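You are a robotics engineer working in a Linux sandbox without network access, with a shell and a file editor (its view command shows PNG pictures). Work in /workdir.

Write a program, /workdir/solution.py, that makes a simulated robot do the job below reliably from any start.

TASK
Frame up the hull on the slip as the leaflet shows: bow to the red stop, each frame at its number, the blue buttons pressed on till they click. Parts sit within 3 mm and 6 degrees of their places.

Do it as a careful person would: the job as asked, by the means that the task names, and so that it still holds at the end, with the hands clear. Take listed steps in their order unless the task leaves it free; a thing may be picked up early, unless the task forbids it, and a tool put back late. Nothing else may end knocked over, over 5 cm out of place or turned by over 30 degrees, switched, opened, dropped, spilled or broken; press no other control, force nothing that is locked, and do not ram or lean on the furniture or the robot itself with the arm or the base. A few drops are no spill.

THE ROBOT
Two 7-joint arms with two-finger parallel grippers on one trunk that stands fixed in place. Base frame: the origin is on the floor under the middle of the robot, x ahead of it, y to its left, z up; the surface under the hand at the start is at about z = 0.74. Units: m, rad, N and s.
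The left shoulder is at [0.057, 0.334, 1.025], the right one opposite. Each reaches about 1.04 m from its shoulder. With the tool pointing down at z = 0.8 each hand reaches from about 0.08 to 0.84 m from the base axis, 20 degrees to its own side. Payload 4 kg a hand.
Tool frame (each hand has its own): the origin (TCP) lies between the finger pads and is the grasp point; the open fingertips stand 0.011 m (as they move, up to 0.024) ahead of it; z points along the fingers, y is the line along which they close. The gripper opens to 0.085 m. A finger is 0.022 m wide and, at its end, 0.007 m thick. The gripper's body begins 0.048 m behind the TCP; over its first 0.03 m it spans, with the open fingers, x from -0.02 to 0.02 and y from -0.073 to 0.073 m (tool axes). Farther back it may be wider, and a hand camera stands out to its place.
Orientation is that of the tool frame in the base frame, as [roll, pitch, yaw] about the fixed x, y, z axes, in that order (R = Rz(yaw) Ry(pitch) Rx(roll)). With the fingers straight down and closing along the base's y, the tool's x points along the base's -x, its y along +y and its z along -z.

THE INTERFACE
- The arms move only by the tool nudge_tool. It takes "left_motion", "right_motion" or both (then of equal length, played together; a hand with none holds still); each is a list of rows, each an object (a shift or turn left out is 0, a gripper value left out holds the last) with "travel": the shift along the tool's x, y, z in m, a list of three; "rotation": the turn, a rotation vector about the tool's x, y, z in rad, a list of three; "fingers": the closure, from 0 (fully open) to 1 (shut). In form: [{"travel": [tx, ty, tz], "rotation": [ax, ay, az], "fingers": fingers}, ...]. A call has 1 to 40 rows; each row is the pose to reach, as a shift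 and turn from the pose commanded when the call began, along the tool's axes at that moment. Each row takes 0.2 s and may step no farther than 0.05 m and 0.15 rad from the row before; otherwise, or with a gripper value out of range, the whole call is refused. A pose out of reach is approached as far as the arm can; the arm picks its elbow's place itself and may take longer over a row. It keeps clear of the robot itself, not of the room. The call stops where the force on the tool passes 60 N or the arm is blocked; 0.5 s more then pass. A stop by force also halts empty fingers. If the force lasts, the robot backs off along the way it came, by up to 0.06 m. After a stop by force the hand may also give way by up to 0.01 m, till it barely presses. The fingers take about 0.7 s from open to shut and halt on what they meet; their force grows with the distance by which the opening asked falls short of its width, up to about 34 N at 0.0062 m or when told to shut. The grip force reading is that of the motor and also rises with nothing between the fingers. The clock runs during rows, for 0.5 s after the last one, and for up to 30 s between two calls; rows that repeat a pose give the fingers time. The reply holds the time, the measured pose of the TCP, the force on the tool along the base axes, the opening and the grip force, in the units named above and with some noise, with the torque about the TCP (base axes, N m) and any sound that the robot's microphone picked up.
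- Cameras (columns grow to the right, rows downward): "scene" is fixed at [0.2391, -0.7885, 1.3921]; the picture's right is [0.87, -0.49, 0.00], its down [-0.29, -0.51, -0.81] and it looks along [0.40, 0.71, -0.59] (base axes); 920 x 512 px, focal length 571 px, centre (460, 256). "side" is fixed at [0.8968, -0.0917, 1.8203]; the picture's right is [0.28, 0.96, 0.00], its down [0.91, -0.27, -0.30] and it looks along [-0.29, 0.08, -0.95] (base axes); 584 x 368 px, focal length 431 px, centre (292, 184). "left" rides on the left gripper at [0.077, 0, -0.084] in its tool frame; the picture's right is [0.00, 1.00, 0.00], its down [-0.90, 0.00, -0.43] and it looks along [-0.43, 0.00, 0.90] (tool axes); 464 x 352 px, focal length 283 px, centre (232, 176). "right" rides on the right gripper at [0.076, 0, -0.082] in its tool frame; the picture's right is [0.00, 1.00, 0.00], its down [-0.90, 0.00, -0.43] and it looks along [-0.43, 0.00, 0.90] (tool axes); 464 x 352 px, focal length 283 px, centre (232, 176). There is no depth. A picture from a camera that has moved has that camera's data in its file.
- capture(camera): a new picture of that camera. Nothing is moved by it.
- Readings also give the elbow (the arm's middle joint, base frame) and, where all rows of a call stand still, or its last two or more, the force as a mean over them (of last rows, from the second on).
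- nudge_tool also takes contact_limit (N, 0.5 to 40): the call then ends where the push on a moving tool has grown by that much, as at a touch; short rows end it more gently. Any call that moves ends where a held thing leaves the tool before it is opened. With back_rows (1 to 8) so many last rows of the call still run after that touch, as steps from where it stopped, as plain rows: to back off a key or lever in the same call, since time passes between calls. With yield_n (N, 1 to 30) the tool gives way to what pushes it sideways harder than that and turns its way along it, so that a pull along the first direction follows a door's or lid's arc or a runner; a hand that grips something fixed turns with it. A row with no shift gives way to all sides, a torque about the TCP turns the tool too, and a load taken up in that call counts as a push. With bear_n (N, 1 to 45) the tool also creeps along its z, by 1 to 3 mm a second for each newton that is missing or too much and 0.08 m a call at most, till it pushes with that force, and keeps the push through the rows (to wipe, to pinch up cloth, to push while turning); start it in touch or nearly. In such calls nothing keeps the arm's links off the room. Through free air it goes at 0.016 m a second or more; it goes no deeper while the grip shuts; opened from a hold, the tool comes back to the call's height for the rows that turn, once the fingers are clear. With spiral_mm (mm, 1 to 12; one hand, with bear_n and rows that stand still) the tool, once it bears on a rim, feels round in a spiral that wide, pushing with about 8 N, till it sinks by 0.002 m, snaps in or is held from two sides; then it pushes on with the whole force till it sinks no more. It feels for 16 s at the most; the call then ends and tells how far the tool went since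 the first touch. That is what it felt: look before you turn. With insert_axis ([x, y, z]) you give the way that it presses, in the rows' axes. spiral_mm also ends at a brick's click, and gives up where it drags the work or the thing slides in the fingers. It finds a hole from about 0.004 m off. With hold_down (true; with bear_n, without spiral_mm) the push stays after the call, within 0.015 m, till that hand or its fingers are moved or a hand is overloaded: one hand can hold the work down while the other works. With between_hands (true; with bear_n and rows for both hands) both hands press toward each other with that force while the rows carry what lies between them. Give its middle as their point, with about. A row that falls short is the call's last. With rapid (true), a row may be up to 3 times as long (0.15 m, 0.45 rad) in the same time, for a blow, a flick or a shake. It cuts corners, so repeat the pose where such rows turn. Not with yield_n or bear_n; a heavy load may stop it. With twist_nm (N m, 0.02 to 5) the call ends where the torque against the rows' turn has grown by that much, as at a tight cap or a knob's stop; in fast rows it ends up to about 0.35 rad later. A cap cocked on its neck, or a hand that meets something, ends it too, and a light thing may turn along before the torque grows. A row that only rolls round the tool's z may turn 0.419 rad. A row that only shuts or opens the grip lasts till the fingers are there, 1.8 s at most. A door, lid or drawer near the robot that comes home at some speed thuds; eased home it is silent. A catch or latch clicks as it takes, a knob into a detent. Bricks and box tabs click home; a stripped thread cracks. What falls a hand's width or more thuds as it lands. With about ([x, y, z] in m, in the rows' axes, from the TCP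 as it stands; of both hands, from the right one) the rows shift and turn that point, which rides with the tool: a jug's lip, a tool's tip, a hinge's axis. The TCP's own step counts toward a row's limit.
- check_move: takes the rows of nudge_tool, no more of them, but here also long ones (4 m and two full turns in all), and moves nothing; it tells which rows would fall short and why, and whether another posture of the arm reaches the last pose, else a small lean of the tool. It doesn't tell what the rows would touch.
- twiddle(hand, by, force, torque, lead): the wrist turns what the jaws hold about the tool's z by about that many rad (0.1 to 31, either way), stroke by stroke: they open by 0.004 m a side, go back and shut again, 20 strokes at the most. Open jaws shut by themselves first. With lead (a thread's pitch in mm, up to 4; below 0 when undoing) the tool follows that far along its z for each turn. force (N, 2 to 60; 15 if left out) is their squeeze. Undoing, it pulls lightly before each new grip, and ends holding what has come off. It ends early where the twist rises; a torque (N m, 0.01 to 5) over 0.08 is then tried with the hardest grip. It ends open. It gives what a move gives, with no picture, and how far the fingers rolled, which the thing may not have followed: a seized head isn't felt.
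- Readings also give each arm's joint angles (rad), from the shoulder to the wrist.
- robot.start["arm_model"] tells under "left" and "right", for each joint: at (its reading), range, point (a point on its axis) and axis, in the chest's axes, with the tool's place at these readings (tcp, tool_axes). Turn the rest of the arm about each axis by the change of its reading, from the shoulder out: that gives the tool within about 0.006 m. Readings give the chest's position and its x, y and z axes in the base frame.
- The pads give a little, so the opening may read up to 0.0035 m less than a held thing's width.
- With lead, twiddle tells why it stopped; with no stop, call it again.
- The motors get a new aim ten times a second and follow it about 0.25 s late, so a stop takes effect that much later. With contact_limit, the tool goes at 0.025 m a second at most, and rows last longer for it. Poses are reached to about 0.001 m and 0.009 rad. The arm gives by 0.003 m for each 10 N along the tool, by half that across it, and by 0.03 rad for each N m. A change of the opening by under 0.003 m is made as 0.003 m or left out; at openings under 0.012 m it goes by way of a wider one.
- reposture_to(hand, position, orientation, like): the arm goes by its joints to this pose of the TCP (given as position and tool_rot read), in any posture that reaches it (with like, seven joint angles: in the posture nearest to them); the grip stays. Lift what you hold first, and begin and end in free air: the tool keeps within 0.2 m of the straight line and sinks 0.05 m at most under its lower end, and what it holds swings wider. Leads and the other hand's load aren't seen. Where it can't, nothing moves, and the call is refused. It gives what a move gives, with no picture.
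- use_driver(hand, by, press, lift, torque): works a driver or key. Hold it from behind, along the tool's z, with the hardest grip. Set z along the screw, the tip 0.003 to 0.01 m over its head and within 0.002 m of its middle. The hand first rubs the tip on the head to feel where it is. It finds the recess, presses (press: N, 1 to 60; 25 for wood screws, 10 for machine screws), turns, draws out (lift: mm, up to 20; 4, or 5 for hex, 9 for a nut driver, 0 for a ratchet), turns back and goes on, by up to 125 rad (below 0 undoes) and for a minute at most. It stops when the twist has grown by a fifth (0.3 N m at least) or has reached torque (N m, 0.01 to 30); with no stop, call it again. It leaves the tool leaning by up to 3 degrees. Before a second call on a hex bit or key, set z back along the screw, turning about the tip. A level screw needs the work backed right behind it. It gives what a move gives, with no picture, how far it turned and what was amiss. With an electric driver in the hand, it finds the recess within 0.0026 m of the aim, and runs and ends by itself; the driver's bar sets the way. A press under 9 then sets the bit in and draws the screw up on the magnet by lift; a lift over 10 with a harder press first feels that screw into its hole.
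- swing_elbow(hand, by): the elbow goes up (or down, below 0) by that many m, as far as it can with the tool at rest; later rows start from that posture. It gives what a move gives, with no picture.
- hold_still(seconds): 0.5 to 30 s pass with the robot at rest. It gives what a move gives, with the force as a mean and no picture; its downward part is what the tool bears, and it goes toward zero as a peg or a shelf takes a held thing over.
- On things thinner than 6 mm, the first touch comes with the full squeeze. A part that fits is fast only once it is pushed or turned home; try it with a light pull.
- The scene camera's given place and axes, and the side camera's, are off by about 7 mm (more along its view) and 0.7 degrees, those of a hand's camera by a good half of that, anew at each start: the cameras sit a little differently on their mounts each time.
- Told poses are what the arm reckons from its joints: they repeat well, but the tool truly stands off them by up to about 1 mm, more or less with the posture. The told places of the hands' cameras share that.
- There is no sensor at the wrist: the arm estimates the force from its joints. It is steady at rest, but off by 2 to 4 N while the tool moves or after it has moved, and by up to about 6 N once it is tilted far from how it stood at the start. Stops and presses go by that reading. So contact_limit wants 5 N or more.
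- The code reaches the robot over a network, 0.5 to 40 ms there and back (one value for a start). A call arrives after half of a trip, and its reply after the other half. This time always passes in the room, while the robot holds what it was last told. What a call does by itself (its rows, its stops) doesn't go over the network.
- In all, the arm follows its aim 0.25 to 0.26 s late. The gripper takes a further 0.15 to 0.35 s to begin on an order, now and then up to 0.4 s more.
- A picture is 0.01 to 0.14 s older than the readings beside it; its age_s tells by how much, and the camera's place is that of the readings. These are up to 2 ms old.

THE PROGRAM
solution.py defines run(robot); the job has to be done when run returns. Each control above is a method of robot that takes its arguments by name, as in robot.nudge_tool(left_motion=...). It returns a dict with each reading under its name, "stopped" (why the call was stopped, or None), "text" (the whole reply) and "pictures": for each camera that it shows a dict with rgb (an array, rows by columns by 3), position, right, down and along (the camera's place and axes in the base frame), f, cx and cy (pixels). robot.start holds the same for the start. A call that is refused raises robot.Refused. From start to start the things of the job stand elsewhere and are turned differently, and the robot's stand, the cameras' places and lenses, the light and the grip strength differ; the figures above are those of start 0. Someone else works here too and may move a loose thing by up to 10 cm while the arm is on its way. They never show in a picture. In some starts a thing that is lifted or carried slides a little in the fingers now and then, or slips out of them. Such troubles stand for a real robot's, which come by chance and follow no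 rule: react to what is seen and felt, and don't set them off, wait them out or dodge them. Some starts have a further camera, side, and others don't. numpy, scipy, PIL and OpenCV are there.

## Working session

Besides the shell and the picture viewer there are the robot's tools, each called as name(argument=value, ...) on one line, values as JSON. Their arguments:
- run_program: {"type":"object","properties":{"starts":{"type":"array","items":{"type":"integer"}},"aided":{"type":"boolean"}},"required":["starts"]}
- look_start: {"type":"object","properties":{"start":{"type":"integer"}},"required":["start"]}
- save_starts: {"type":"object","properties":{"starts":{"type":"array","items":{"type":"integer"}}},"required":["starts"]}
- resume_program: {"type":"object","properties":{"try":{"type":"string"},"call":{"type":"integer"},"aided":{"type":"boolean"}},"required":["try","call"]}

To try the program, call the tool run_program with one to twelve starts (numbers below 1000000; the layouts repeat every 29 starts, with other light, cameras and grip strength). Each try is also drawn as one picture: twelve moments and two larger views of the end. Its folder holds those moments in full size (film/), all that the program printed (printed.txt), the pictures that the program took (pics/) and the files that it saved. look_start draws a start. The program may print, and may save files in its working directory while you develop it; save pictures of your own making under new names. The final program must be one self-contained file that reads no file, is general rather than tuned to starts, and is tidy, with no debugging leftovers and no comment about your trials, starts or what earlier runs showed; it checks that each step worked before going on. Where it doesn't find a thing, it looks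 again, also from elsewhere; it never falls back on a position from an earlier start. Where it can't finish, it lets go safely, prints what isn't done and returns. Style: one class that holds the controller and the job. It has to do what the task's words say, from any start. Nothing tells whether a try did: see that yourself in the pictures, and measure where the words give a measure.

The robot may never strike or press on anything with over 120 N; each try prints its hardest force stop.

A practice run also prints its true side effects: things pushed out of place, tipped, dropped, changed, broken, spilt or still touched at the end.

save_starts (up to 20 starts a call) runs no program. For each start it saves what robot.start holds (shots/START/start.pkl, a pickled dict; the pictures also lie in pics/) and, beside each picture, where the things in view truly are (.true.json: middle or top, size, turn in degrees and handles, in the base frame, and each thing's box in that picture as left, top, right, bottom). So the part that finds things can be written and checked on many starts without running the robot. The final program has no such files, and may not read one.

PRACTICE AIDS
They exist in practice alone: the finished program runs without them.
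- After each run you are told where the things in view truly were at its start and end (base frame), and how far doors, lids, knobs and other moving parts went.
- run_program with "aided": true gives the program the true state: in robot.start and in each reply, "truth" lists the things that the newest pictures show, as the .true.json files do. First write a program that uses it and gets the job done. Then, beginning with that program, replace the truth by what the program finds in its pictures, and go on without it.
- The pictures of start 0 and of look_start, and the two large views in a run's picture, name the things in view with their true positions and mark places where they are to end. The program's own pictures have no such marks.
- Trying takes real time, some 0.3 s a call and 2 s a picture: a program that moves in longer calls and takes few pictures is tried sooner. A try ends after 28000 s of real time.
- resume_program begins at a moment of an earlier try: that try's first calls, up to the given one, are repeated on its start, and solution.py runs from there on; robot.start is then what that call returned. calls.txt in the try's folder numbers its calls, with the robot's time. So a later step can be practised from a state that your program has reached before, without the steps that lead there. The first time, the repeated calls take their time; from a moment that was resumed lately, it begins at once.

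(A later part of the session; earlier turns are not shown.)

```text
start 565: the program ran to its end; ended at 1716 s after 743 calls; force stops 0; side effects: none; picture: runs/022_start565/film.png
truly, at the start (base frame, m): building slip middle [0.587, 0.015, 0.763], turned -90.0 degrees; keel middle [0.479, 0.012, 0.785], turned -90.0 degrees; hull frame middle [0.453, 0.364, 0.773], turned -90.0 degrees; hull frame middle [0.577, 0.321, 0.773], turned -90.0 degrees; hull frame middle [0.453, 0.278, 0.773], turned -90.0 degrees; hull frame middle [0.577, 0.407, 0.773], turned -90.0 degrees; hull frame middle [0.577, 0.278, 0.773], turned -90.0 degrees; hull frame middle [0.453, 0.321, 0.773], turned -90.0 degrees; hull frame middle [0.577, 0.364, 0.773], turned -90.0 degrees; hull frame middle [0.453, 0.407, 0.773], turned -90.0 degrees; stringer middle [0.403, 0.02, 0.756], turned -90.0 degrees; stringer middle [0.439, 0.02, 0.756], turned -90.0 degrees; aft deck middle [0.473, -0.303, 0.765], turned -90.0 degrees; fore deck middle [0.653, -0.313, 0.761], turned 153.0 degrees; deck button middle [0.384, -0.179, 0.755], turned -128.0 degrees; deck button middle [0.344, -0.301, 0.748], turned -83.0 degrees
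truly, at the end (base frame, m): building slip middle [0.587, 0.015, 0.763], turned -90.0 degrees; keel middle [0.587, 0.006, 0.805], turned -90.0 degrees; hull frame middle [0.587, 0.166, 0.805], turned -90.0 degrees; hull frame middle [0.587, 0.128, 0.805], turned -90.0 degrees; hull frame middle [0.587, 0.09, 0.805], turned -90.0 degrees; hull frame middle [0.587, 0.052, 0.805], turned -90.0 degrees; hull frame middle [0.587, 0.014, 0.805], turned -90.0 degrees; hull frame middle [0.587, -0.024, 0.805], turned -90.0 degrees; hull frame middle [0.587, -0.062, 0.805], turned -89.0 degrees; hull frame middle [0.587, -0.1, 0.805], turned -90.0 degrees; stringer middle [0.611, 0.033, 0.822], turned -90.0 degrees; stringer middle [0.563, 0.032, 0.822], turned -90.0 degrees; aft deck middle [0.588, 0.095, 0.839], turned -90.0 degrees; fore deck middle [0.587, -0.074, 0.839], turned -91.0 degrees; deck button middle [0.587, 0.147, 0.842], turned -101.0 degrees; deck button middle [0.587, -0.119, 0.842], turned 130.0 degrees
 hull is framed up.
cpu 296 calls 743 left []
                                                                                                                                                                                                                                                                                                                                                                                                                                                                                                                                                                                                                                                                                                                                                                                                                                                                                                                                                                                                                                                                                                                                                                                                                                                                                                                                                                     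                                                                                                                                                                                                                                                                                                                                                                                                                                                                                                                                                                                                                                                                                                                                                                                                                                                                                                                                                                                                                                                                                                                                                                             END

start 595: the program ran to its end; ended at 1424 s after 617 calls; force stops 0; side effects: none; picture: runs/022_start595/film.png
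truly, at the start (base frame, m): building slip middle [0.637, 0.015, 0.763], turned -90.0 degrees; keel middle [0.529, 0.012, 0.785], turned -90.0 degrees; hull frame middle [0.503, 0.364, 0.773], turned -90.0 degrees; hull frame middle [0.627, 0.321, 0.773], turned -90.0 degrees; hull frame middle [0.503, 0.278, 0.773], turned -90.0 degrees; hull frame middle [0.627, 0.407, 0.773], turned -90.0 degrees; hull frame middle [0.627, 0.278, 0.773], turned -90.0 degrees; hull frame middle [0.503, 0.321, 0.773], turned -90.0 degrees; hull frame middle [0.627, 0.364, 0.773], turned -90.0 degrees; hull frame middle [0.503, 0.407, 0.773], turned -90.0 degrees; stringer middle [0.424, 0.247, 0.756], turned 95.0 degrees; stringer middle [0.489, 0.02, 0.756], turned -90.0 degrees; aft deck middle [0.523, -0.302, 0.765], turned -90.0 degrees; fore deck middle [0.698, -0.35, 0.763], turned -176.0 degrees; deck button middle [0.399, -0.169, 0.748], turned 118.0 degrees; deck button middle [0.405, -0.298, 0.747], turned -172.0 degrees
truly, at the end (base frame, m): building slip middle [0.637, 0.015, 0.763], turned -90.0 degrees; keel middle [0.637, 0.008, 0.805], turned -90.0 degrees; hull frame middle [0.637, 0.168, 0.805], turned -90.0 degrees; hull frame middle [0.637, 0.13, 0.805], turned -90.0 degrees; hull frame middle [0.637, 0.092, 0.805], turned -90.0 degrees; hull frame middle [0.637, 0.054, 0.805], turned -90.0 degrees; hull frame middle [0.637, 0.016, 0.805], turned -90.0 degrees; hull frame middle [0.637, -0.022, 0.805], turned -90.0 degrees; hull frame middle [0.637, -0.06, 0.805], turned -90.0 degrees; hull frame middle [0.637, -0.098, 0.805], turned -90.0 degrees; stringer middle [0.613, 0.035, 0.822], turned 90.0 degrees; stringer middle [0.661, 0.035, 0.822],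 turned -90.0 degrees; aft deck middle [0.637, 0.097, 0.839], turned -90.0 degrees; fore deck middle [0.636, -0.072, 0.839], turned -90.0 degrees; deck button middle [0.637, 0.149, 0.842], turned 163.0 degrees; deck button middle [0.637, -0.117, 0.842], turned 179.0 degrees
 hull is framed up.
cpu 234 calls 617 left []
                                                                                                                                                                                                                                                                                                                                                                                                                                                                                                                                                                                                                                                                                                                                                                                                                                                                                                                                                                                                                                                                                                                                                                                                                                                                                                                                                                                                                                                                                                                                                                                                                                                                                                                                                                                                                                                                                                                                                                                                                                                                                                                                                               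                                                                                                                                                                                                                                                                                                                                                                                   END

start 625: the program ran to its end; ended at 1408 s after 608 calls; force stops 0; side effects: none; picture: runs/022_start625/film.png
truly, at the start (base frame, m): building slip middle [0.56, 0.113, 0.763], turned 88.0 degrees; keel middle [0.479, 0.112, 0.785], turned -90.0 degrees; hull frame middle [0.453, 0.464, 0.773], turned -90.0 degrees; hull frame middle [0.577, 0.421, 0.773], turned -90.0 degrees; hull frame middle [0.453, 0.378, 0.773], turned -90.0 degrees; hull frame middle [0.577, 0.507, 0.773], turned -90.0 degrees; hull frame middle [0.577, 0.378, 0.773], turned -90.0 degrees; hull frame middle [0.453, 0.421, 0.773], turned -90.0 degrees; hull frame middle [0.577, 0.464, 0.773], turned -90.0 degrees; hull frame middle [0.453, 0.507, 0.773], turned -90.0 degrees; stringer middle [0.39, 0.005, 0.756], turned -90.0 degrees; stringer middle [0.439, 0.12, 0.756], turned -90.0 degrees; aft deck middle [0.473, -0.203, 0.765], turned -90.0 degrees; fore deck middle [0.615, -0.246, 0.765], turned -78.0 degrees; deck button middle [0.387, -0.285, 0.755], turned -12.0 degrees; deck button middle [0.496, -0.312, 0.755], turned 1.0 degrees
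truly, at the end (base frame, m): building slip middle [0.56, 0.113, 0.763], turned 88.0 degrees; keel middle [0.56, 0.121, 0.805], turned 88.0 degrees; hull frame middle [0.555, -0.039, 0.805], turned -92.0 degrees; hull frame middle [0.556, -0.001, 0.805], turned -92.0 degrees; hull frame middle [0.557, 0.037, 0.805], turned -91.0 degrees; hull frame middle [0.559, 0.074, 0.805], turned -92.0 degrees; hull frame middle [0.56, 0.112, 0.805], turned -92.0 degrees; hull frame middle [0.561, 0.15, 0.805], turned -92.0 degrees; hull frame middle [0.562, 0.188, 0.805], turned -92.0 degrees; hull frame middle [0.564, 0.226, 0.805], turned -92.0 degrees; stringer middle [0.583, 0.092, 0.822], turned -92.0 degrees; stringer middle [0.535, 0.094, 0.822], turned -92.0 degrees; aft deck middle [0.558, 0.031, 0.839], turned 88.0 degrees; fore deck middle [0.563, 0.201, 0.839], turned 88.0 degrees; deck button middle [0.556, -0.02, 0.842], turned -31.0 degrees; deck button middle [0.564, 0.246, 0.842], turned 32.0 degrees
 hull is framed up.
cpu 246 calls 608 left []
                                                                                                                                                                                                                                                                                                                                                                                                                                                                                                                                                                                                                                                                                                                                                                                                                                                                                                                                                                                                                                                                                                                                                                                                                                                                                                                                                                               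                                                                                                                                                                                                                                                                                                                                                                                                                                                                                                                                                                                                                                                                                                                                                                                                                                                                                                                                                                                                                                                                                                                                                                   END

start 655: the program ran to its end; ended at 1587 s after 690 calls; force stops 0; side effects: none; picture: runs/022_start655/film.png
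truly, at the start (base frame, m): building slip middle [0.567, 0.037, 0.763], turned 81.0 degrees; keel middle [0.429, 0.012, 0.785], turned -90.0 degrees; hull frame middle [0.403, 0.364, 0.773], turned -90.0 degrees; hull frame middle [0.527, 0.321, 0.773], turned -90.0 degrees; hull frame middle [0.403, 0.278, 0.773], turned -90.0 degrees; hull frame middle [0.527, 0.407, 0.773], turned -90.0 degrees; hull frame middle [0.527, 0.278, 0.773], turned -90.0 degrees; hull frame middle [0.403, 0.321, 0.773], turned -90.0 degrees; hull frame middle [0.527, 0.364, 0.773], turned -90.0 degrees; hull frame middle [0.403, 0.407, 0.773], turned -90.0 degrees; stringer middle [0.353, 0.02, 0.756], turned -90.0 degrees; stringer middle [0.389, 0.02, 0.756], turned -90.0 degrees; aft deck middle [0.423, -0.303, 0.765], turned -90.0 degrees; fore deck middle [0.553, -0.307, 0.765], turned -90.0 degrees; deck button middle [0.335, -0.252, 0.755], turned -150.0 degrees; deck button middle [0.308, -0.355, 0.748], turned -82.0 degrees
truly, at the end (base frame, m): building slip middle [0.567, 0.037, 0.763], turned 81.0 degrees; keel middle [0.568, 0.046, 0.805], turned 81.0 degrees; hull frame middle [0.544, -0.112, 0.805], turned -99.0 degrees; hull frame middle [0.55, -0.075, 0.805], turned -99.0 degrees; hull frame middle [0.556, -0.037, 0.805], turned -99.0 degrees; hull frame middle [0.561, 0.0, 0.805], turned -99.0 degrees; hull frame middle [0.567, 0.038, 0.805], turned -99.0 degrees; hull frame middle [0.573, 0.075, 0.805], turned -99.0 degrees; hull frame middle [0.579, 0.113, 0.805], turned -99.0 degrees; hull frame middle [0.585, 0.15, 0.805], turned -99.0 degrees; stringer middle [0.54, 0.023, 0.822], turned -99.0 degrees; stringer middle [0.588, 0.015, 0.822], turned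 -99.0 degrees; aft deck middle [0.555, -0.043, 0.839], turned 82.0 degrees; fore deck middle [0.581, 0.125, 0.839], turned 81.0 degrees; deck button middle [0.588, 0.169, 0.842], turned -84.0 degrees; deck button middle [0.547, -0.094, 0.842], turned 49.0 degrees
 hull is framed up.
cpu 256 calls 690 left []
                                                                                                                                                                                                                                                                                                                                                                                                                                                                                                                                                                                                                                                                                                                                                                                                                                                                                                                                                                                                                                                                                                                                                                                                                                                                                                                                                                                                                                                                                                                                                                                                                                                                                                                                                                                                                                                                                                                                                                                                                                                                                                                                                                         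                                                                                                                                                                                                                                                                                                                                                                         END
```

```bash
cd /workdir && ls && ls runs 2>/dev/null | tail -20; cat lg.sh; cat build.sh
```

```text
ba.py
btn.py
build.sh
cal.py
cal8.pkl
cal8.py
data.py
dev_tail.py
explib.py
fake.py
lg.sh
lib.py
lint.py
meas.py
pics
plan_all.py
rec.py
resid.py
rp.py
rpics.py
runs
sheet.py
shots
snap.py
solution.py
src
start0
strip.py
t1.py
t10.py
t11.py
t12.py
t13.py
t14.py
t15.py
t16.py
t17.py
t18.py
t19.py
t2.py
t20.py
t21.py
t22.py
t23.py
t24.py
t25.py
t26.py
t27.py
t28.py
t29.py
t3.py
t30.py
t31.py
t4.py
t5.py
t6.py
t7.py
t8.py
t9.py
tmp
truthlib.py
019_start192
019_start203
020_start230
020_start241
020_start252
021_start279
021_start291
021_start292
022_start322
022_start352
022_start384
022_start414
022_start445
022_start475
022_start505
022_start535
022_start565
022_start595
022_start625
022_start655
#!/bin/bash
# lg.sh run : the unusual lines of a run's log
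awk '/=====/{go=1} go||/Traceback|Error/' runs/$1/printed.txt | grep -vE "aimed|lowered|pinched|close look|observe|in hand|identify|tumbled|seated .* 0.[4-9][0-9] [01]\.|^ *(END)?$|\] (slip|mat|ends|pressed|leaflet|split) |changed by as much|=====.*cost [01]\.|snap$" | awk '/found/ && !/\[ ?-?[01]\.[0-9 ]+ +-?[01]\.[0-9 ]+ +-?[01]\.[0-9 ]+\]$/ && !/not found/ && !/button/ {next} {print}' | cut -c1-${2:-130}
#!/bin/bash
# build.sh [final | drop probability]
cd /workdir
if [ "$1" = final ]; then cat src/[a-y]_*.py | grep -v '# DEV' > solution.py; else cat src/[a-y]_*.py dev_tail.py | sed "s/^DROPS = 0/DROPS = ${1:-0}/" > solution.py; fi
python -c "import ast;ast.parse(open('solution.py').read())" && wc -l solution.py
```

```bash
cd /workdir && for s in 352 414 445 505 535 565 595 625 655; do echo "#### $s"; ./lg.sh 022_start$s 120 | grep -v '=====' | head -30; done; ls runs/022_start535 runs/022_start535/film
```

```text
#### 352
[403] seated port stringer 0.68 2.8 mm 0.8 deg
[404] takes 88 [0. 0. 0. 0. 0.]
fit_in starboard stringer: it does not go in
[542] takes 232 [0. 0. 0. 0. 0.]
[671] examine [0.76 0.43 0.23 0.35 0.39] [ 0.404 -0.193  0.748] [ 0.003 -0.002  1.   ]
[720] examine [0.79 0.41 0.26 0.39 0.29] [ 0.443 -0.214  0.756] [0.007 0.001 1.   ]
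[775] inspect lean 0.4 slip:0.66 keel:0.66 frame 1:0.63 frame 2:0.56 frame 3:0.53 frame 4:0.70 frame 5:0.59 frame 6:0.53
The hull is framed up.
cpu 348 calls 776 left []
#### 414
[515] examine [0.83 0.41 0.38 0.43 0.37] [ 0.281 -0.414  0.756] [ 0.004 -0.001  1.   ]
[565] examine [0.81 0.44 0.34 0.43 0.35] [ 0.286 -0.348  0.756] [ 0.004 -0.001  1.   ]
[615] inspect lean 0.0 slip:0.65 keel:0.65 frame 1:0.68 frame 2:0.55 frame 3:0.52 frame 4:0.57 frame 5:0.56 frame 6:0.49
The hull is framed up.
cpu 238 calls 616 left []
#### 445
[171] reposture_to stopped (left hand): the held thing left the tool; the commanded pose is now the measured one thud
fit_in frame 3: it slipped out of the fingers
[535] examine [0.86 0.44 0.37 0.46 0.36] [ 0.425 -0.183  0.755] [0.002 0.001 1.   ]
[584] examine [0.86 0.46 0.39 0.45 0.37] [ 0.424 -0.336  0.755] [ 0.003 -0.003  1.   ]
[641] inspect lean 0.1 slip:0.70 keel:0.69 frame 1:0.29 frame 2:0.47 frame 3:0.53 frame 4:0.69 frame 5:0.64 frame 6:0.62
The hull is framed up.
cpu 266 calls 642 left []
#### 505
[203] nudge_tool stopped in row 5 (left hand): the held thing left the tool; the commanded pose is now the measured one 
fit_in frame 4: it slipped out of the fingers
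[543] examine [0.77 0.44 0.32 0.42 0.31] [ 0.327 -0.432  0.756] [ 0.009 -0.     1.   ]
[591] examine [0.79 0.4  0.13 0.42 0.33] [ 0.321 -0.362  0.756] [ 0.008 -0.     1.   ]
[645] inspect lean 0.3 slip:0.60 keel:0.61 frame 1:0.57 frame 2:0.48 frame 3:0.48 frame 4:0.52 frame 5:0.44 frame 6:0.49
The hull is framed up.
cpu 280 calls 646 left []
#### 535
[504] examine [0.76 0.4  0.25 0.32 0.22] [ 0.354 -0.237  0.747] [ 0.002 -0.002  1.   ]
[551] examine [0.81 0.38 0.31 0.4  0.32] [ 0.369 -0.35   0.755] [ 0. -0.  1.]
[605] inspect lean 0.2 slip:0.62 keel:0.60 frame 1:0.64 frame 2:0.55 frame 3:0.55 frame 4:0.57 frame 5:0.53 frame 6:0.47
The hull is framed up.
cpu 253 calls 606 left []
#### 565
[183] nudge_tool stopped in row 4 (left hand): the held thing left the tool; the commanded pose is now the measured one 
fit_in frame 3: it slipped out of the fingers
[326] nudge_tool stopped in row 5 (left hand): the held thing left the tool; the commanded pose is now the measured one 
fit_in frame 6: it slipped out of the fingers
[604] examine [0.83 0.47 0.37 0.46 0.32] [ 0.384 -0.179  0.755] [0.005 0.    1.   ]
[655] examine [0.48 0.42 0.77 0.77 0.77] [ 0.344 -0.301  0.749] [ 0.992  0.128 -0.   ]
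[655] takes 23 [0. 0. 0. 0. 0.]
[688] examine [0.45 0.35 0.47 0.78 0.78] [ 0.421 -0.139  0.757] [ 0.867  0.499 -0.002]
[742] inspect lean 0.3 slip:0.62 keel:0.59 frame 1:0.51 frame 2:0.49 frame 3:0.46 frame 4:0.57 frame 5:0.51 frame 6:0.52
The hull is framed up.
cpu 296 calls 743 left []
#### 595
[513] examine [0.38 0.22 0.22 0.61 0.61] [ 0.399 -0.169  0.748] [ 0.886  0.464 -0.016]
[562] examine [0.75 0.36 0.21 0.34 0.12] [ 0.405 -0.298  0.747] [0.002 0.    1.   ]
[616] inspect lean 0.3 slip:0.61 keel:0.65 frame 1:0.69 frame 2:0.52 frame 3:0.54 frame 4:0.64 frame 5:0.60 frame 6:0.51
The hull is framed up.
cpu 234 calls 617 left []
#### 625
[506] examine [0.82 0.48 0.33 0.48 0.33] [ 0.387 -0.285  0.756] [ 0.003 -0.001  1.   ]
[557] examine [0.81 0.43 0.36 0.47 0.36] [ 0.496 -0.313  0.756] [0.003 0.001 1.   ]
[607] inspect lean 0.1 slip:0.68 keel:0.68 frame 1:0.66 frame 2:0.64 frame 3:0.56 frame 4:0.55 frame 5:0.50 frame 6:0.49
The hull is framed up.
cpu 246 calls 608 left []
#### 655
[503] examine [0.47 0.37 0.75 0.75 0.75] [ 0.308 -0.354  0.749] [ 1.     0.001 -0.008]
[503] takes 4 [0. 0. 0. 0.]
[541] examine [0.46 0.73 0.21 0.47 0.12] [ 0.384 -0.181  0.757] [-0.008 -1.     0.008]
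[560] NO WATCH
[580] seated aft button 0.83 4.1 mm 1.5 deg
[592] examine [0.79 0.41 0.29 0.44 0.28] [ 0.335 -0.252  0.756] [ 0.003 -0.001  1.   ]
fit_in fore button: it is not where it was
[624]   found fore button 5.9 [ 0.351 -0.157  0.76 ]
[635] examine [0.81 0.44 0.3  0.4  0.31] [ 0.351 -0.157  0.756] [ 0.005 -0.001  1.   ]
[689] inspect lean 0.0 slip:0.63 keel:0.65 frame 1:0.64 frame 2:0.56 frame 3:0.48 frame 4:0.54 frame 5:0.49 frame 6:0.46
The hull is framed up.
cpu 256 calls 690 left []
runs/022_start535:
calls.txt
film
film.png
fit_0054_close.jpg
fit_0057_close.jpg
fit_0067_observe.jpg
fit_0075_observe.jpg
fit_0087_close.jpg
fit_0090_close.jpg
fit_0100_observe.jpg
fit_0108_observe.jpg
fit_0120_close.jpg
fit_0123_close.jpg
fit_0132_observe.jpg
fit_0144_observe.jpg
fit_0156_close.jpg
fit_0159_close.jpg
fit_0168_observe.jpg
fit_0177_observe.jpg
fit_0189_close.jpg
fit_0192_close.jpg
fit_0202_observe.jpg
fit_0209_observe.jpg
fit_0221_close.jpg
fit_0224_close.jpg
fit_0235_observe.jpg
fit_0243_observe.jpg
fit_0255_close.jpg
fit_0258_close.jpg
fit_0268_observe.jpg
fit_0279_observe.jpg
fit_0291_close.jpg
fit_0294_close.jpg
fit_0303_observe.jpg
fit_0313_observe.jpg
fit_0325_close.jpg
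fit_0328_close.jpg
fit_0338_observe.jpg
fit_0347_observe.jpg
fit_0359_close.jpg
fit_0362_close.jpg
fit_0374_observe.jpg
fit_0384_observe.jpg
fit_0395_close.jpg
fit_0398_close.jpg
fit_0409_observe.jpg
fit_0418_observe.jpg
fit_0430_close.jpg
fit_0433_close.jpg
fit_0445_observe.jpg
fit_0457_observe.jpg
fit_0468_close.jpg
fit_0471_close.jpg
fit_0483_observe.jpg
fit_0491_observe.jpg
fit_0504_examine.jpg
fit_0512_close.jpg
fit_0515_close.jpg
fit_0525_observe.jpg
fit_0533_observe.jpg
fit_0538_observe.jpg
fit_0551_examine.jpg
fit_0561_close.jpg
fit_0564_close.jpg
fit_0576_observe.jpg
fit_0583_observe.jpg
fit_0589_observe.jpg
fit_0605_inspect.jpg
pics
printed.txt
rec.pkl
solution.py

runs/022_start535/film:
00_0s.png
01_52s.png
02_106s.png
03_163s.png
04_237s.png
05_332s.png
06_463s.png
07_645s.png
08_897s.png
09_1051s.png
10_1234s.png
11_1390s.png
```

View /workdir/runs/022_start535/film.png

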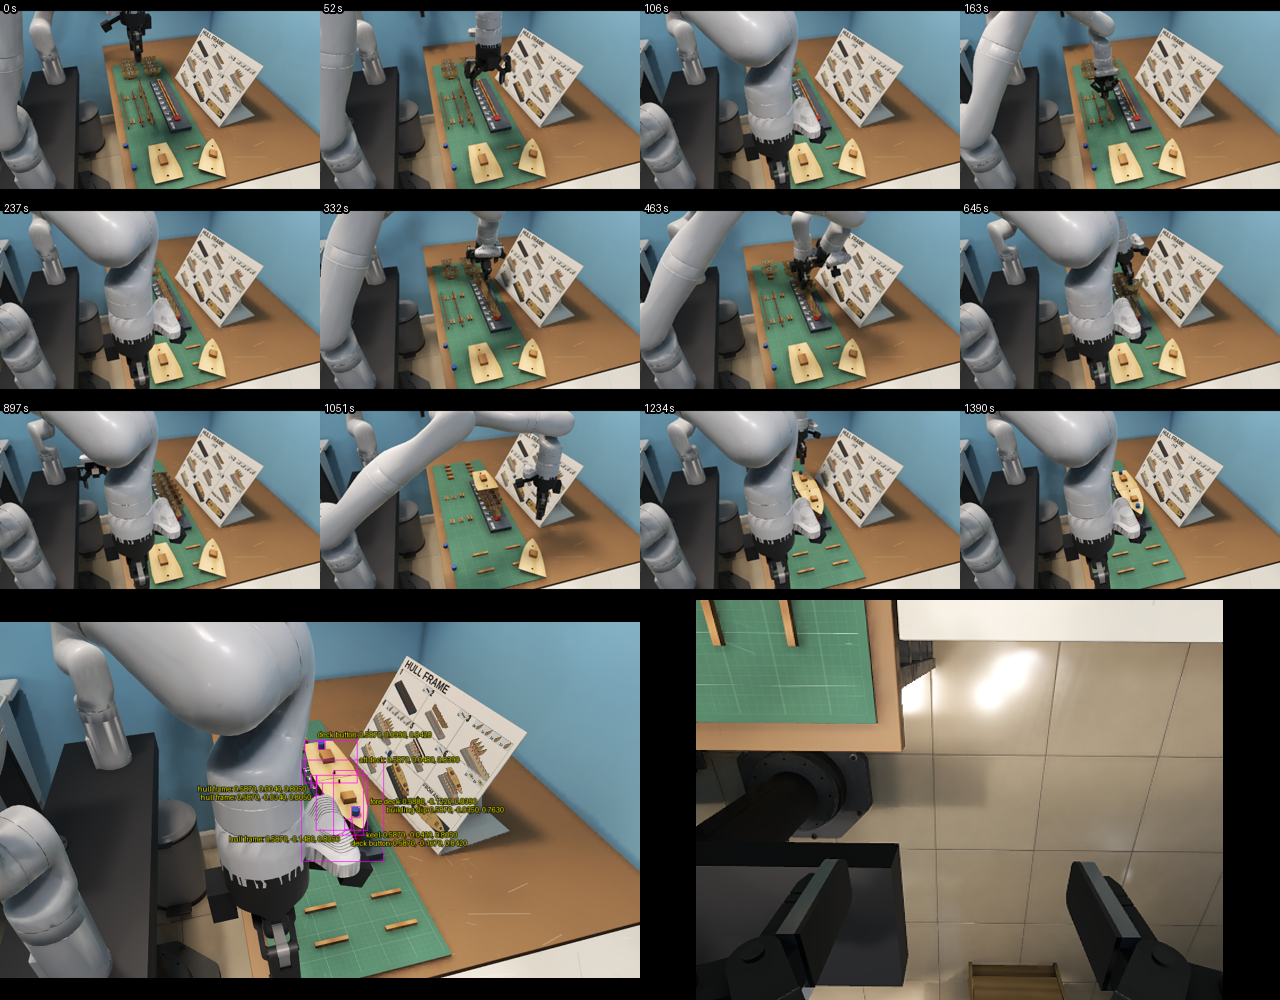

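```bash
cd /workdir && grep -n "frame 7" runs/022_start535/printed.txt | cut -c1-400; echo; sed -n '/^\[40[3-9]\]/,/starboard stringer: it/p' runs/022_start352/printed.txt | cut -c1-200 | head -40; echo; sed -n '/^\[541\] examine/,/^\[635\]/p' runs/022_start655/printed.txt | cut -c1-200
```

```text
15:[44]   found frame 7 0.67 [0.577 0.314 0.773] [ 0.  -0.1 -0.5]
105:[280] ===== frame 7 left cost 0.8 612.9
106:[291] close look frame 7 0.68 (0.68 0.67) [ 0.3  0.   0.3  6.1 -0.8  8.7]
108:[294] close look frame 7 0.69 (0.69 0.67) [ 0.1 -0.  -0.4 -3.1 -1.7 -0.1]
110:[303] in hand frame 7 0.47 0.62 [-0.3 -0.1  0.4 -0.6  5.4 -3.8] 1
114:[313] in hand frame 7 0.53 0.57 [-0.1  0.4 -0.1 11.1  4.   5. ] 1
116:[313] seated frame 7 0.57 0.6 mm 0.6 deg
207:[605] inspect lean 0.2 slip:0.62 keel:0.60 frame 1:0.64 frame 2:0.55 frame 3:0.55 frame 4:0.57 frame 5:0.53 frame 6:0.47 frame 7:0.53 frame 8:0.46 port stringer:0.07 starboard stringer:0.12 aft deck:0.72 fore deck:0.72 aft button:0.63 fore button:0.69

[403] in hand port stringer 0.68 0.60 [ 2.8 -0.3 -0.4 26.1  1.1  0.8] 1
[403] observe hull 0.62 slip [-0.1  0.   0.3 -0.6] keel [ -0.7  -0.5 -40.8]
[403] seated port stringer 0.68 2.8 mm 0.8 deg
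[404] takes 88 [0. 0. 0. 0. 0.]
[404] ===== port stringer left cost 2.6 881.3
[411] close look port stringer 0.76 (0.76 0.64) [-2.1 -0.   0.9 10.3  8.1  1.3]
[414] close look port stringer 0.74 (0.74 0.60) [-0.  -0.2  0.3  1.6 -2.4 -1.3]
[416] pinched 0.0041 [-0.3, -2.6, 0.1] [-0.2 -0.2  0.2  3.6 -1.7  0.2]
[423] in hand port stringer 0.71 0.73 [-0.1 -0.7  0.1 21.7 -0.4 -9.4] 1
[423] observe hull 0.63 slip [-0.1 -0.  -0.7  0.5] keel [ -0.8  -0.5 -11.6]
[426] aimed [-0.1  0.3 19.9] [-0.4 -5.9  1.2]
[427] lowered [ 0.9  0.1 -1.3] [0.2, -1.0, 1.1]
[432] in hand port stringer 0.68 0.62 [ 0.2  0.7  0.9  1.7 -4.8  4.1] 1
[432] observe hull 0.63 slip [ 0.2 -0.   0.2  0.4] keel [ -0.9  -0.5 -76.1]
[432] seated port stringer 0.68 1.2 mm 0.3 deg
[433] ===== starboard stringer left cost 1.7 964.0
[443] close look starboard stringer 0.70 (0.70 0.22) [  0.5  -1.2   0.9 -33.  -11.5  -3.2]
[446] close look starboard stringer 0.70 (0.70 0.21) [  0.5  -0.   -0.5 -12.9  -0.7   0.1]
[451] pinched 0.0041 [0.7, -1.8, -0.4] [ 0.4  0.1 -0.1  1.2 -5.4 -2.3]
[458] in hand starboard stringer 0.73 0.50 [-4.8  0.1  2.1 11.8  5.2  1.5] 1
[458] observe hull 0.60 slip [ 0.2  0.2  0.4 -0.4] keel [ -0.9  -0.5 -73.5]
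[462] aimed [-0.3 -0.1 20.5] [ 4.  -1.2 -2.5]
[463] nudge_tool stopped in row 8 (left hand): the force on the tool changed by as much as was asked; the commanded pose now lies on the row's line, as far along as the tool got 
[463] lowered [-0.5 -1.2 11.9] [-0.8, -0.6, 1.0]
[465] in hand starboard stringer 0.75 0.53 [  7.7  -0.3  -4.5  -6.8 -56.7   1.5] 1
[465] observe hull 0.59 slip [-0.2  0.2  0.3  6.1] keel [ -0.8  -0.5 -61.2]
[468] in hand starboard stringer 0.77 0.52 [ 0.6 -0.1 -0.3 -7.6 -1.4 -0.8] 1
[468] observe hull 0.62 slip [-0.1  0.1  0.1 -3. ] keel [ -0.9  -0.5 -70.3]
[471] aimed [-0.2 -0.1 20.4] [4.  3.3 4.9]
[472] nudge_tool stopped in row 9 (left hand): the force on the tool changed by as much as was asked; the commanded pose now lies on the row's line, as far along as the tool got 
[472] lowered [-0.5 -0.2 10.1] [-1.0, -0.8, 3.2]
[474] in hand starboard stringer 0.73 0.55 [  6.7  -0.2  -3.1  -7.6 -55.6   1.8] 1
[474] observe hull 0.59 slip [ 0.1 -0.2 -0.1  2.2] keel [ -0.8  -0.5 -56.2]
[477] in hand starboard stringer 0.72 0.59 [ 5.6  0.1 -0.4 -3.6  2.2 -2.8] 1
[477] observe hull 0.58 slip [-0.1  0.1  0.1 -0.1] keel [ -0.9  -0.5 -68.7]
[481] aimed [ 0.5 -0.  20.7] [-2.6 -2.2 -3.8]
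[482] nudge_tool stopped in row 9 (left hand): the force on the tool changed by as much as was asked; the commanded pose now lies on the row's line, as far along as the tool got 
[482] lowered [ 0.5  0.2 12.1] [-0.2, 0.3, -0.1]
[484] in hand starboard stringer 0.72 0.50 [  0.8   0.   -0.5 -14.4   0.1  -2.6] 1
[484] observe hull 0.57 slip [-0.1  0.1 -0.3  0.5] keel [ -0.8  -0.5 -55.3]

[541] examine [0.46 0.73 0.21 0.47 0.12] [ 0.384 -0.181  0.757] [-0.008 -1.     0.008]
[541] ends [[0.64, 0.79, 0.0], [0.65, 0.03, 0.02]]
[541] ===== aft button right cost 1.4 1247.1
[548] close look aft button 0.74 (0.74 0.72) [-0.   0.1  0.3 20.   6.6  0.2]
[551] close look aft button 0.75 (0.75 0.72) [-0.5  0.  -0.2  0.6  6.2 -0.4]
[556] pinched 0.0168 [0.2, -2.4, 1.2] [ 0.1  0.1 -1.1 -1.1  4.9 -1.5]
[560] NO WATCH
[561] in hand aft button 0.76 [ -2.6  -0.1  -2.8   4.  170.2   0. ] 1
[561] observe hull 0.64 slip [ 0.7  0.9 -0.6  4.9] keel [ 0.2 -0.3  8.8]
[564] aimed [ 0.2  0.  13.3] [-4.1  2.   2.7]
[565] nudge_tool stopped in row 8 (right hand): the force on the tool changed by as much as was asked; the commanded pose now lies on the row's line, as far along as the tool got 
[565] lowered [0.7 0.2 5.7] [-0.9, -0.3, -0.6]
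[566] in hand aft button 0.70 [-0.   0.   0.2  1.5  4.6 -0. ] 1
[566] observe hull 0.65 slip [ 0.  -0.4  0.3  3.2] keel [  0.2  -0.3 -12.8]
[568] in hand aft button 0.74 [-0.  -0.  -0.2  0.8  0.8  0. ] 1
[568] observe hull 0.63 slip [0.1 0.4 0.4 1.2] keel [ 0.1 -0.3  1. ]
[572] aimed [-0.2  0.4 13.5] [ 2.6  5.5 -4.9]
[573] lowered [ 0.9 -1.  -1.4] [-0.4, -2.6, 1.6]
[574] pressed 5 0
[575] nudge_tool None snap
[575] pressed 9 1
[576] in hand aft button 0.68 [-0.1  0.1  1.4 -2.1 28.3 -0. ] 1
[576] observe hull 0.66 slip [-0.1 -0.4 -0.3 -2. ] keel [ 0.  -0.3 -3.1]
[580] in hand aft button 0.83 [ 0.5  0.3  5.5 -0.  -0.  -0. ] 1
[580] observe hull 0.63 slip [ 0.2  0.1  0.4 -1.9] keel [-0.  -0.3  0.2]
[580] seated aft button 0.83 4.1 mm 1.5 deg
[592] examine [0.79 0.41 0.29 0.44 0.28] [ 0.335 -0.252  0.756] [ 0.003 -0.001  1.   ]
[592] ends [[0.69, 0.0, 0.02], [0.68, 0.0, 0.02], [0.68, -0.01, 0.02]]
[592] ===== fore button left cost 0.2 1345.3
[601] close look fore button 0.77 (0.77 0.73) [   0.9   -0.    -1.7   -0.5    0.  -273.1]
[604] close look fore button -0.14 (0.36 -0.30) [   0.     0.1   -0.2    0.4    0.1 -253.9]
fit_in fore button: it is not where it was
[624]   found fore button 5.9 [ 0.351 -0.157  0.76 ]
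[635] examine [0.81 0.44 0.3  0.4  0.31] [ 0.351 -0.157  0.756] [ 0.005 -0.001  1.   ]
```

```bash
cd /workdir && sed -n '/^\[484\] observe/,/===== aft deck/p' runs/022_start352/printed.txt | cut -c1-160 | head -70; echo; sed -n '/===== port stringer/,/seated port stringer/p' runs/022_start352/printed.txt | cut -c1-160 | head -16; ls runs/022_start352 | grep -E "fit_04[4-9]"
```

```text
[484] observe hull 0.57 slip [-0.1  0.1 -0.3  0.5] keel [ -0.8  -0.5 -55.3]
[487] in hand starboard stringer 0.74 0.57 [-0.4 -0.2  0.2  3.3 -4.4  3.1] 1
[487] observe hull 0.58 slip [-0.   0.1  0.3  0.7] keel [ -0.8  -0.5 -69.8]
[492] aimed [-0.3 -0.3 19.1] [-5.1 -0.1  3.6]
[493] nudge_tool stopped in row 9 (left hand): the force on the tool changed by as much as was asked; the commanded pose now lies on the row's line, as far alon
[493] lowered [ 0.8  0.2 11.8] [-1.0, -0.9, -1.0]
[495] in hand starboard stringer 0.71 0.55 [-0.  -0.   0.5  1.   4.1  0.9] 1
[495] observe hull 0.58 slip [ 0.  -0.  -0.2  0.9] keel [ -0.8  -0.5 -63.1]
[498] in hand starboard stringer 0.74 0.59 [-0.1  0.   0.3 -0.8  6.7 -0.6] 1
[498] observe hull 0.58 slip [ 0.  -0.   0.1 -3.2] keel [ -0.8  -0.5 -70.7]
[500] aimed [ 0.3  0.4 20.2] [-2.   0.1 -0.6]
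[501] nudge_tool stopped in row 8 (left hand): the force on the tool changed by as much as was asked; the commanded pose now lies on the row's line, as far alon
[501] lowered [-0.   0.2 12. ] [-2.4, -0.2, 0.8]
[503] in hand starboard stringer 0.73 0.54 [ 0.2  0.  -0.6  1.4 -8.2  0.4] 1
[503] observe hull 0.58 slip [-0.1 -0.2 -0.5  1.4] keel [ -0.8  -0.5 -68.3]
[506] in hand starboard stringer 0.74 0.61 [-0.2 -0.1  0.7 -2.   7.9  0.4] 1
[506] observe hull 0.59 slip [ 0.3  0.2  0.6 -2.7] keel [ -0.8  -0.6 -71.3]
[510] aimed [-0.3  0.1 20.2] [-0.6  7.9 -1.8]
[511] nudge_tool stopped in row 8 (left hand): the force on the tool changed by as much as was asked; the commanded pose now lies on the row's line, as far alon
[511] lowered [ 0.1 -0.4 12.1] [-0.2, -2.1, 2.1]
[513] in hand starboard stringer 0.75 0.58 [  0.2  -0.1  -0.9 -10.3  -8.2  -1.2] 1
[513] observe hull 0.59 slip [-0.  -0.2 -0.3  2.5] keel [ -0.8  -0.6 -46.2]
fit_in starboard stringer: it does not go in
[542] tumbled [0.8  0.76 0.56 0.52 0.47 0.47 0.46 0.45 0.45 0.43 0.41 0.41]
[542]   found starboard stringer 0.80 [ 0.56  -0.219  0.751] [-0.  1.  0.]
[542] takes 232 [0. 0. 0. 0. 0.]
[542] ===== starboard stringer right cost 0.8 1196.2
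[551] close look starboard stringer 0.74 (0.74 0.72) [ 0.1  0.4  0.2  3.1 -0.2  4.5]
[554] close look starboard stringer 0.67 (0.67 0.54) [ 0.  -0.4  0.2 18.1 -1.1 -3.8]
[557] pinched 0.0155 [-0.1, -2.0, 2.1] [ 0.3  0.3 -0.7 -3.1 -0.6 -6.4]
[561] in hand starboard stringer 0.76 [ 0.  -3.4  0.  47.6  0.2 17.3] 1
[565] in hand starboard stringer 0.66 0.69 [ -0.    2.9  -0.  -66.5   0.2 -15.5] 1
[569] pinched 0.0041 [0.6, -0.3, 0.5] [ 0.   0.   0.5  3.8  2.9 -2.2]
[578] in hand starboard stringer 0.76 0.59 [-0.  -0.  -0.6 -2.1 -3.8 -1. ] 1
[578] observe hull 0.59 slip [ 0.1 -0.6  0.3 -4.9] keel [ -0.8  -0.6 -75.6]
[584] aimed [-0.1  0.5 19.3] [-7.9 -3.4 -0.2]
[585] lowered [ 0.4  0.6 -0.7] [-0.6, -1.5, 0.0]
[591] in hand starboard stringer 0.74 0.60 [ -1.    0.5   0.3 -13.7  -0.3  -2. ] 1
[591] observe hull 0.58 slip [-0.2  0.6 -0.9  3.1] keel [-0.7 -0.6 -7.1]
[591] seated starboard stringer 0.74 0.6 mm 0.4 deg
[592] ===== aft deck right cost 0.4 1344.0

[369] ===== port stringer left cost 3.0 780.3
[380] close look port stringer 0.79 (0.79 0.79) [0.7 0.3 1.  5.5 8.  1.3]
[383] close look port stringer 0.76 (0.76 0.71) [ -0.3  -0.1  -0.1 -10.4  -5.7   0.4]
[386] pinched 0.0041 [0.6, -0.3, 1.5] [-0.1 -0.2 -0.  -2.3  3.9  2.3]
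[393] in hand port stringer 0.67 0.67 [-0.9  0.2  0.9  3.4 11.1  1.3] 1
[393] observe hull 0.62 slip [ 0.3  0.1 -0.1 -0.9] keel [-0.6 -0.5 -8. ]
[397] aimed [-0.4 -0.2 20.7] [5.7 1.1 0.7]
[398] lowered [ 0.7 -0.1  0.5] [2.0, 0.2, 5.2]
[403] in hand port stringer 0.68 0.60 [ 2.8 -0.3 -0.4 26.1  1.1  0.8] 1
[403] observe hull 0.62 slip [-0.1  0.   0.3 -0.6] keel [ -0.7  -0.5 -40.8]
[403] seated port stringer 0.68 2.8 mm 0.8 deg
[404] ===== port stringer left cost 2.6 881.3
[411] close look port stringer 0.76 (0.76 0.64) [-2.1 -0.   0.9 10.3  8.1  1.3]
[414] close look port stringer 0.74 (0.74 0.60) [-0.  -0.2  0.3  1.6 -2.4 -1.3]
[416] pinched 0.0041 [-0.3, -2.6, 0.1] [-0.2 -0.2  0.2  3.6 -1.7  0.2]
[423] in hand port stringer 0.71 0.73 [-0.1 -0.7  0.1 21.7 -0.4 -9.4] 1
fit_0443_close.jpg
fit_0446_close.jpg
fit_0458_observe.jpg
fit_0465_observe.jpg
fit_0468_observe.jpg
fit_0474_observe.jpg
fit_0477_observe.jpg
fit_0484_observe.jpg
fit_0487_observe.jpg
fit_0495_observe.jpg
fit_0498_observe.jpg
```

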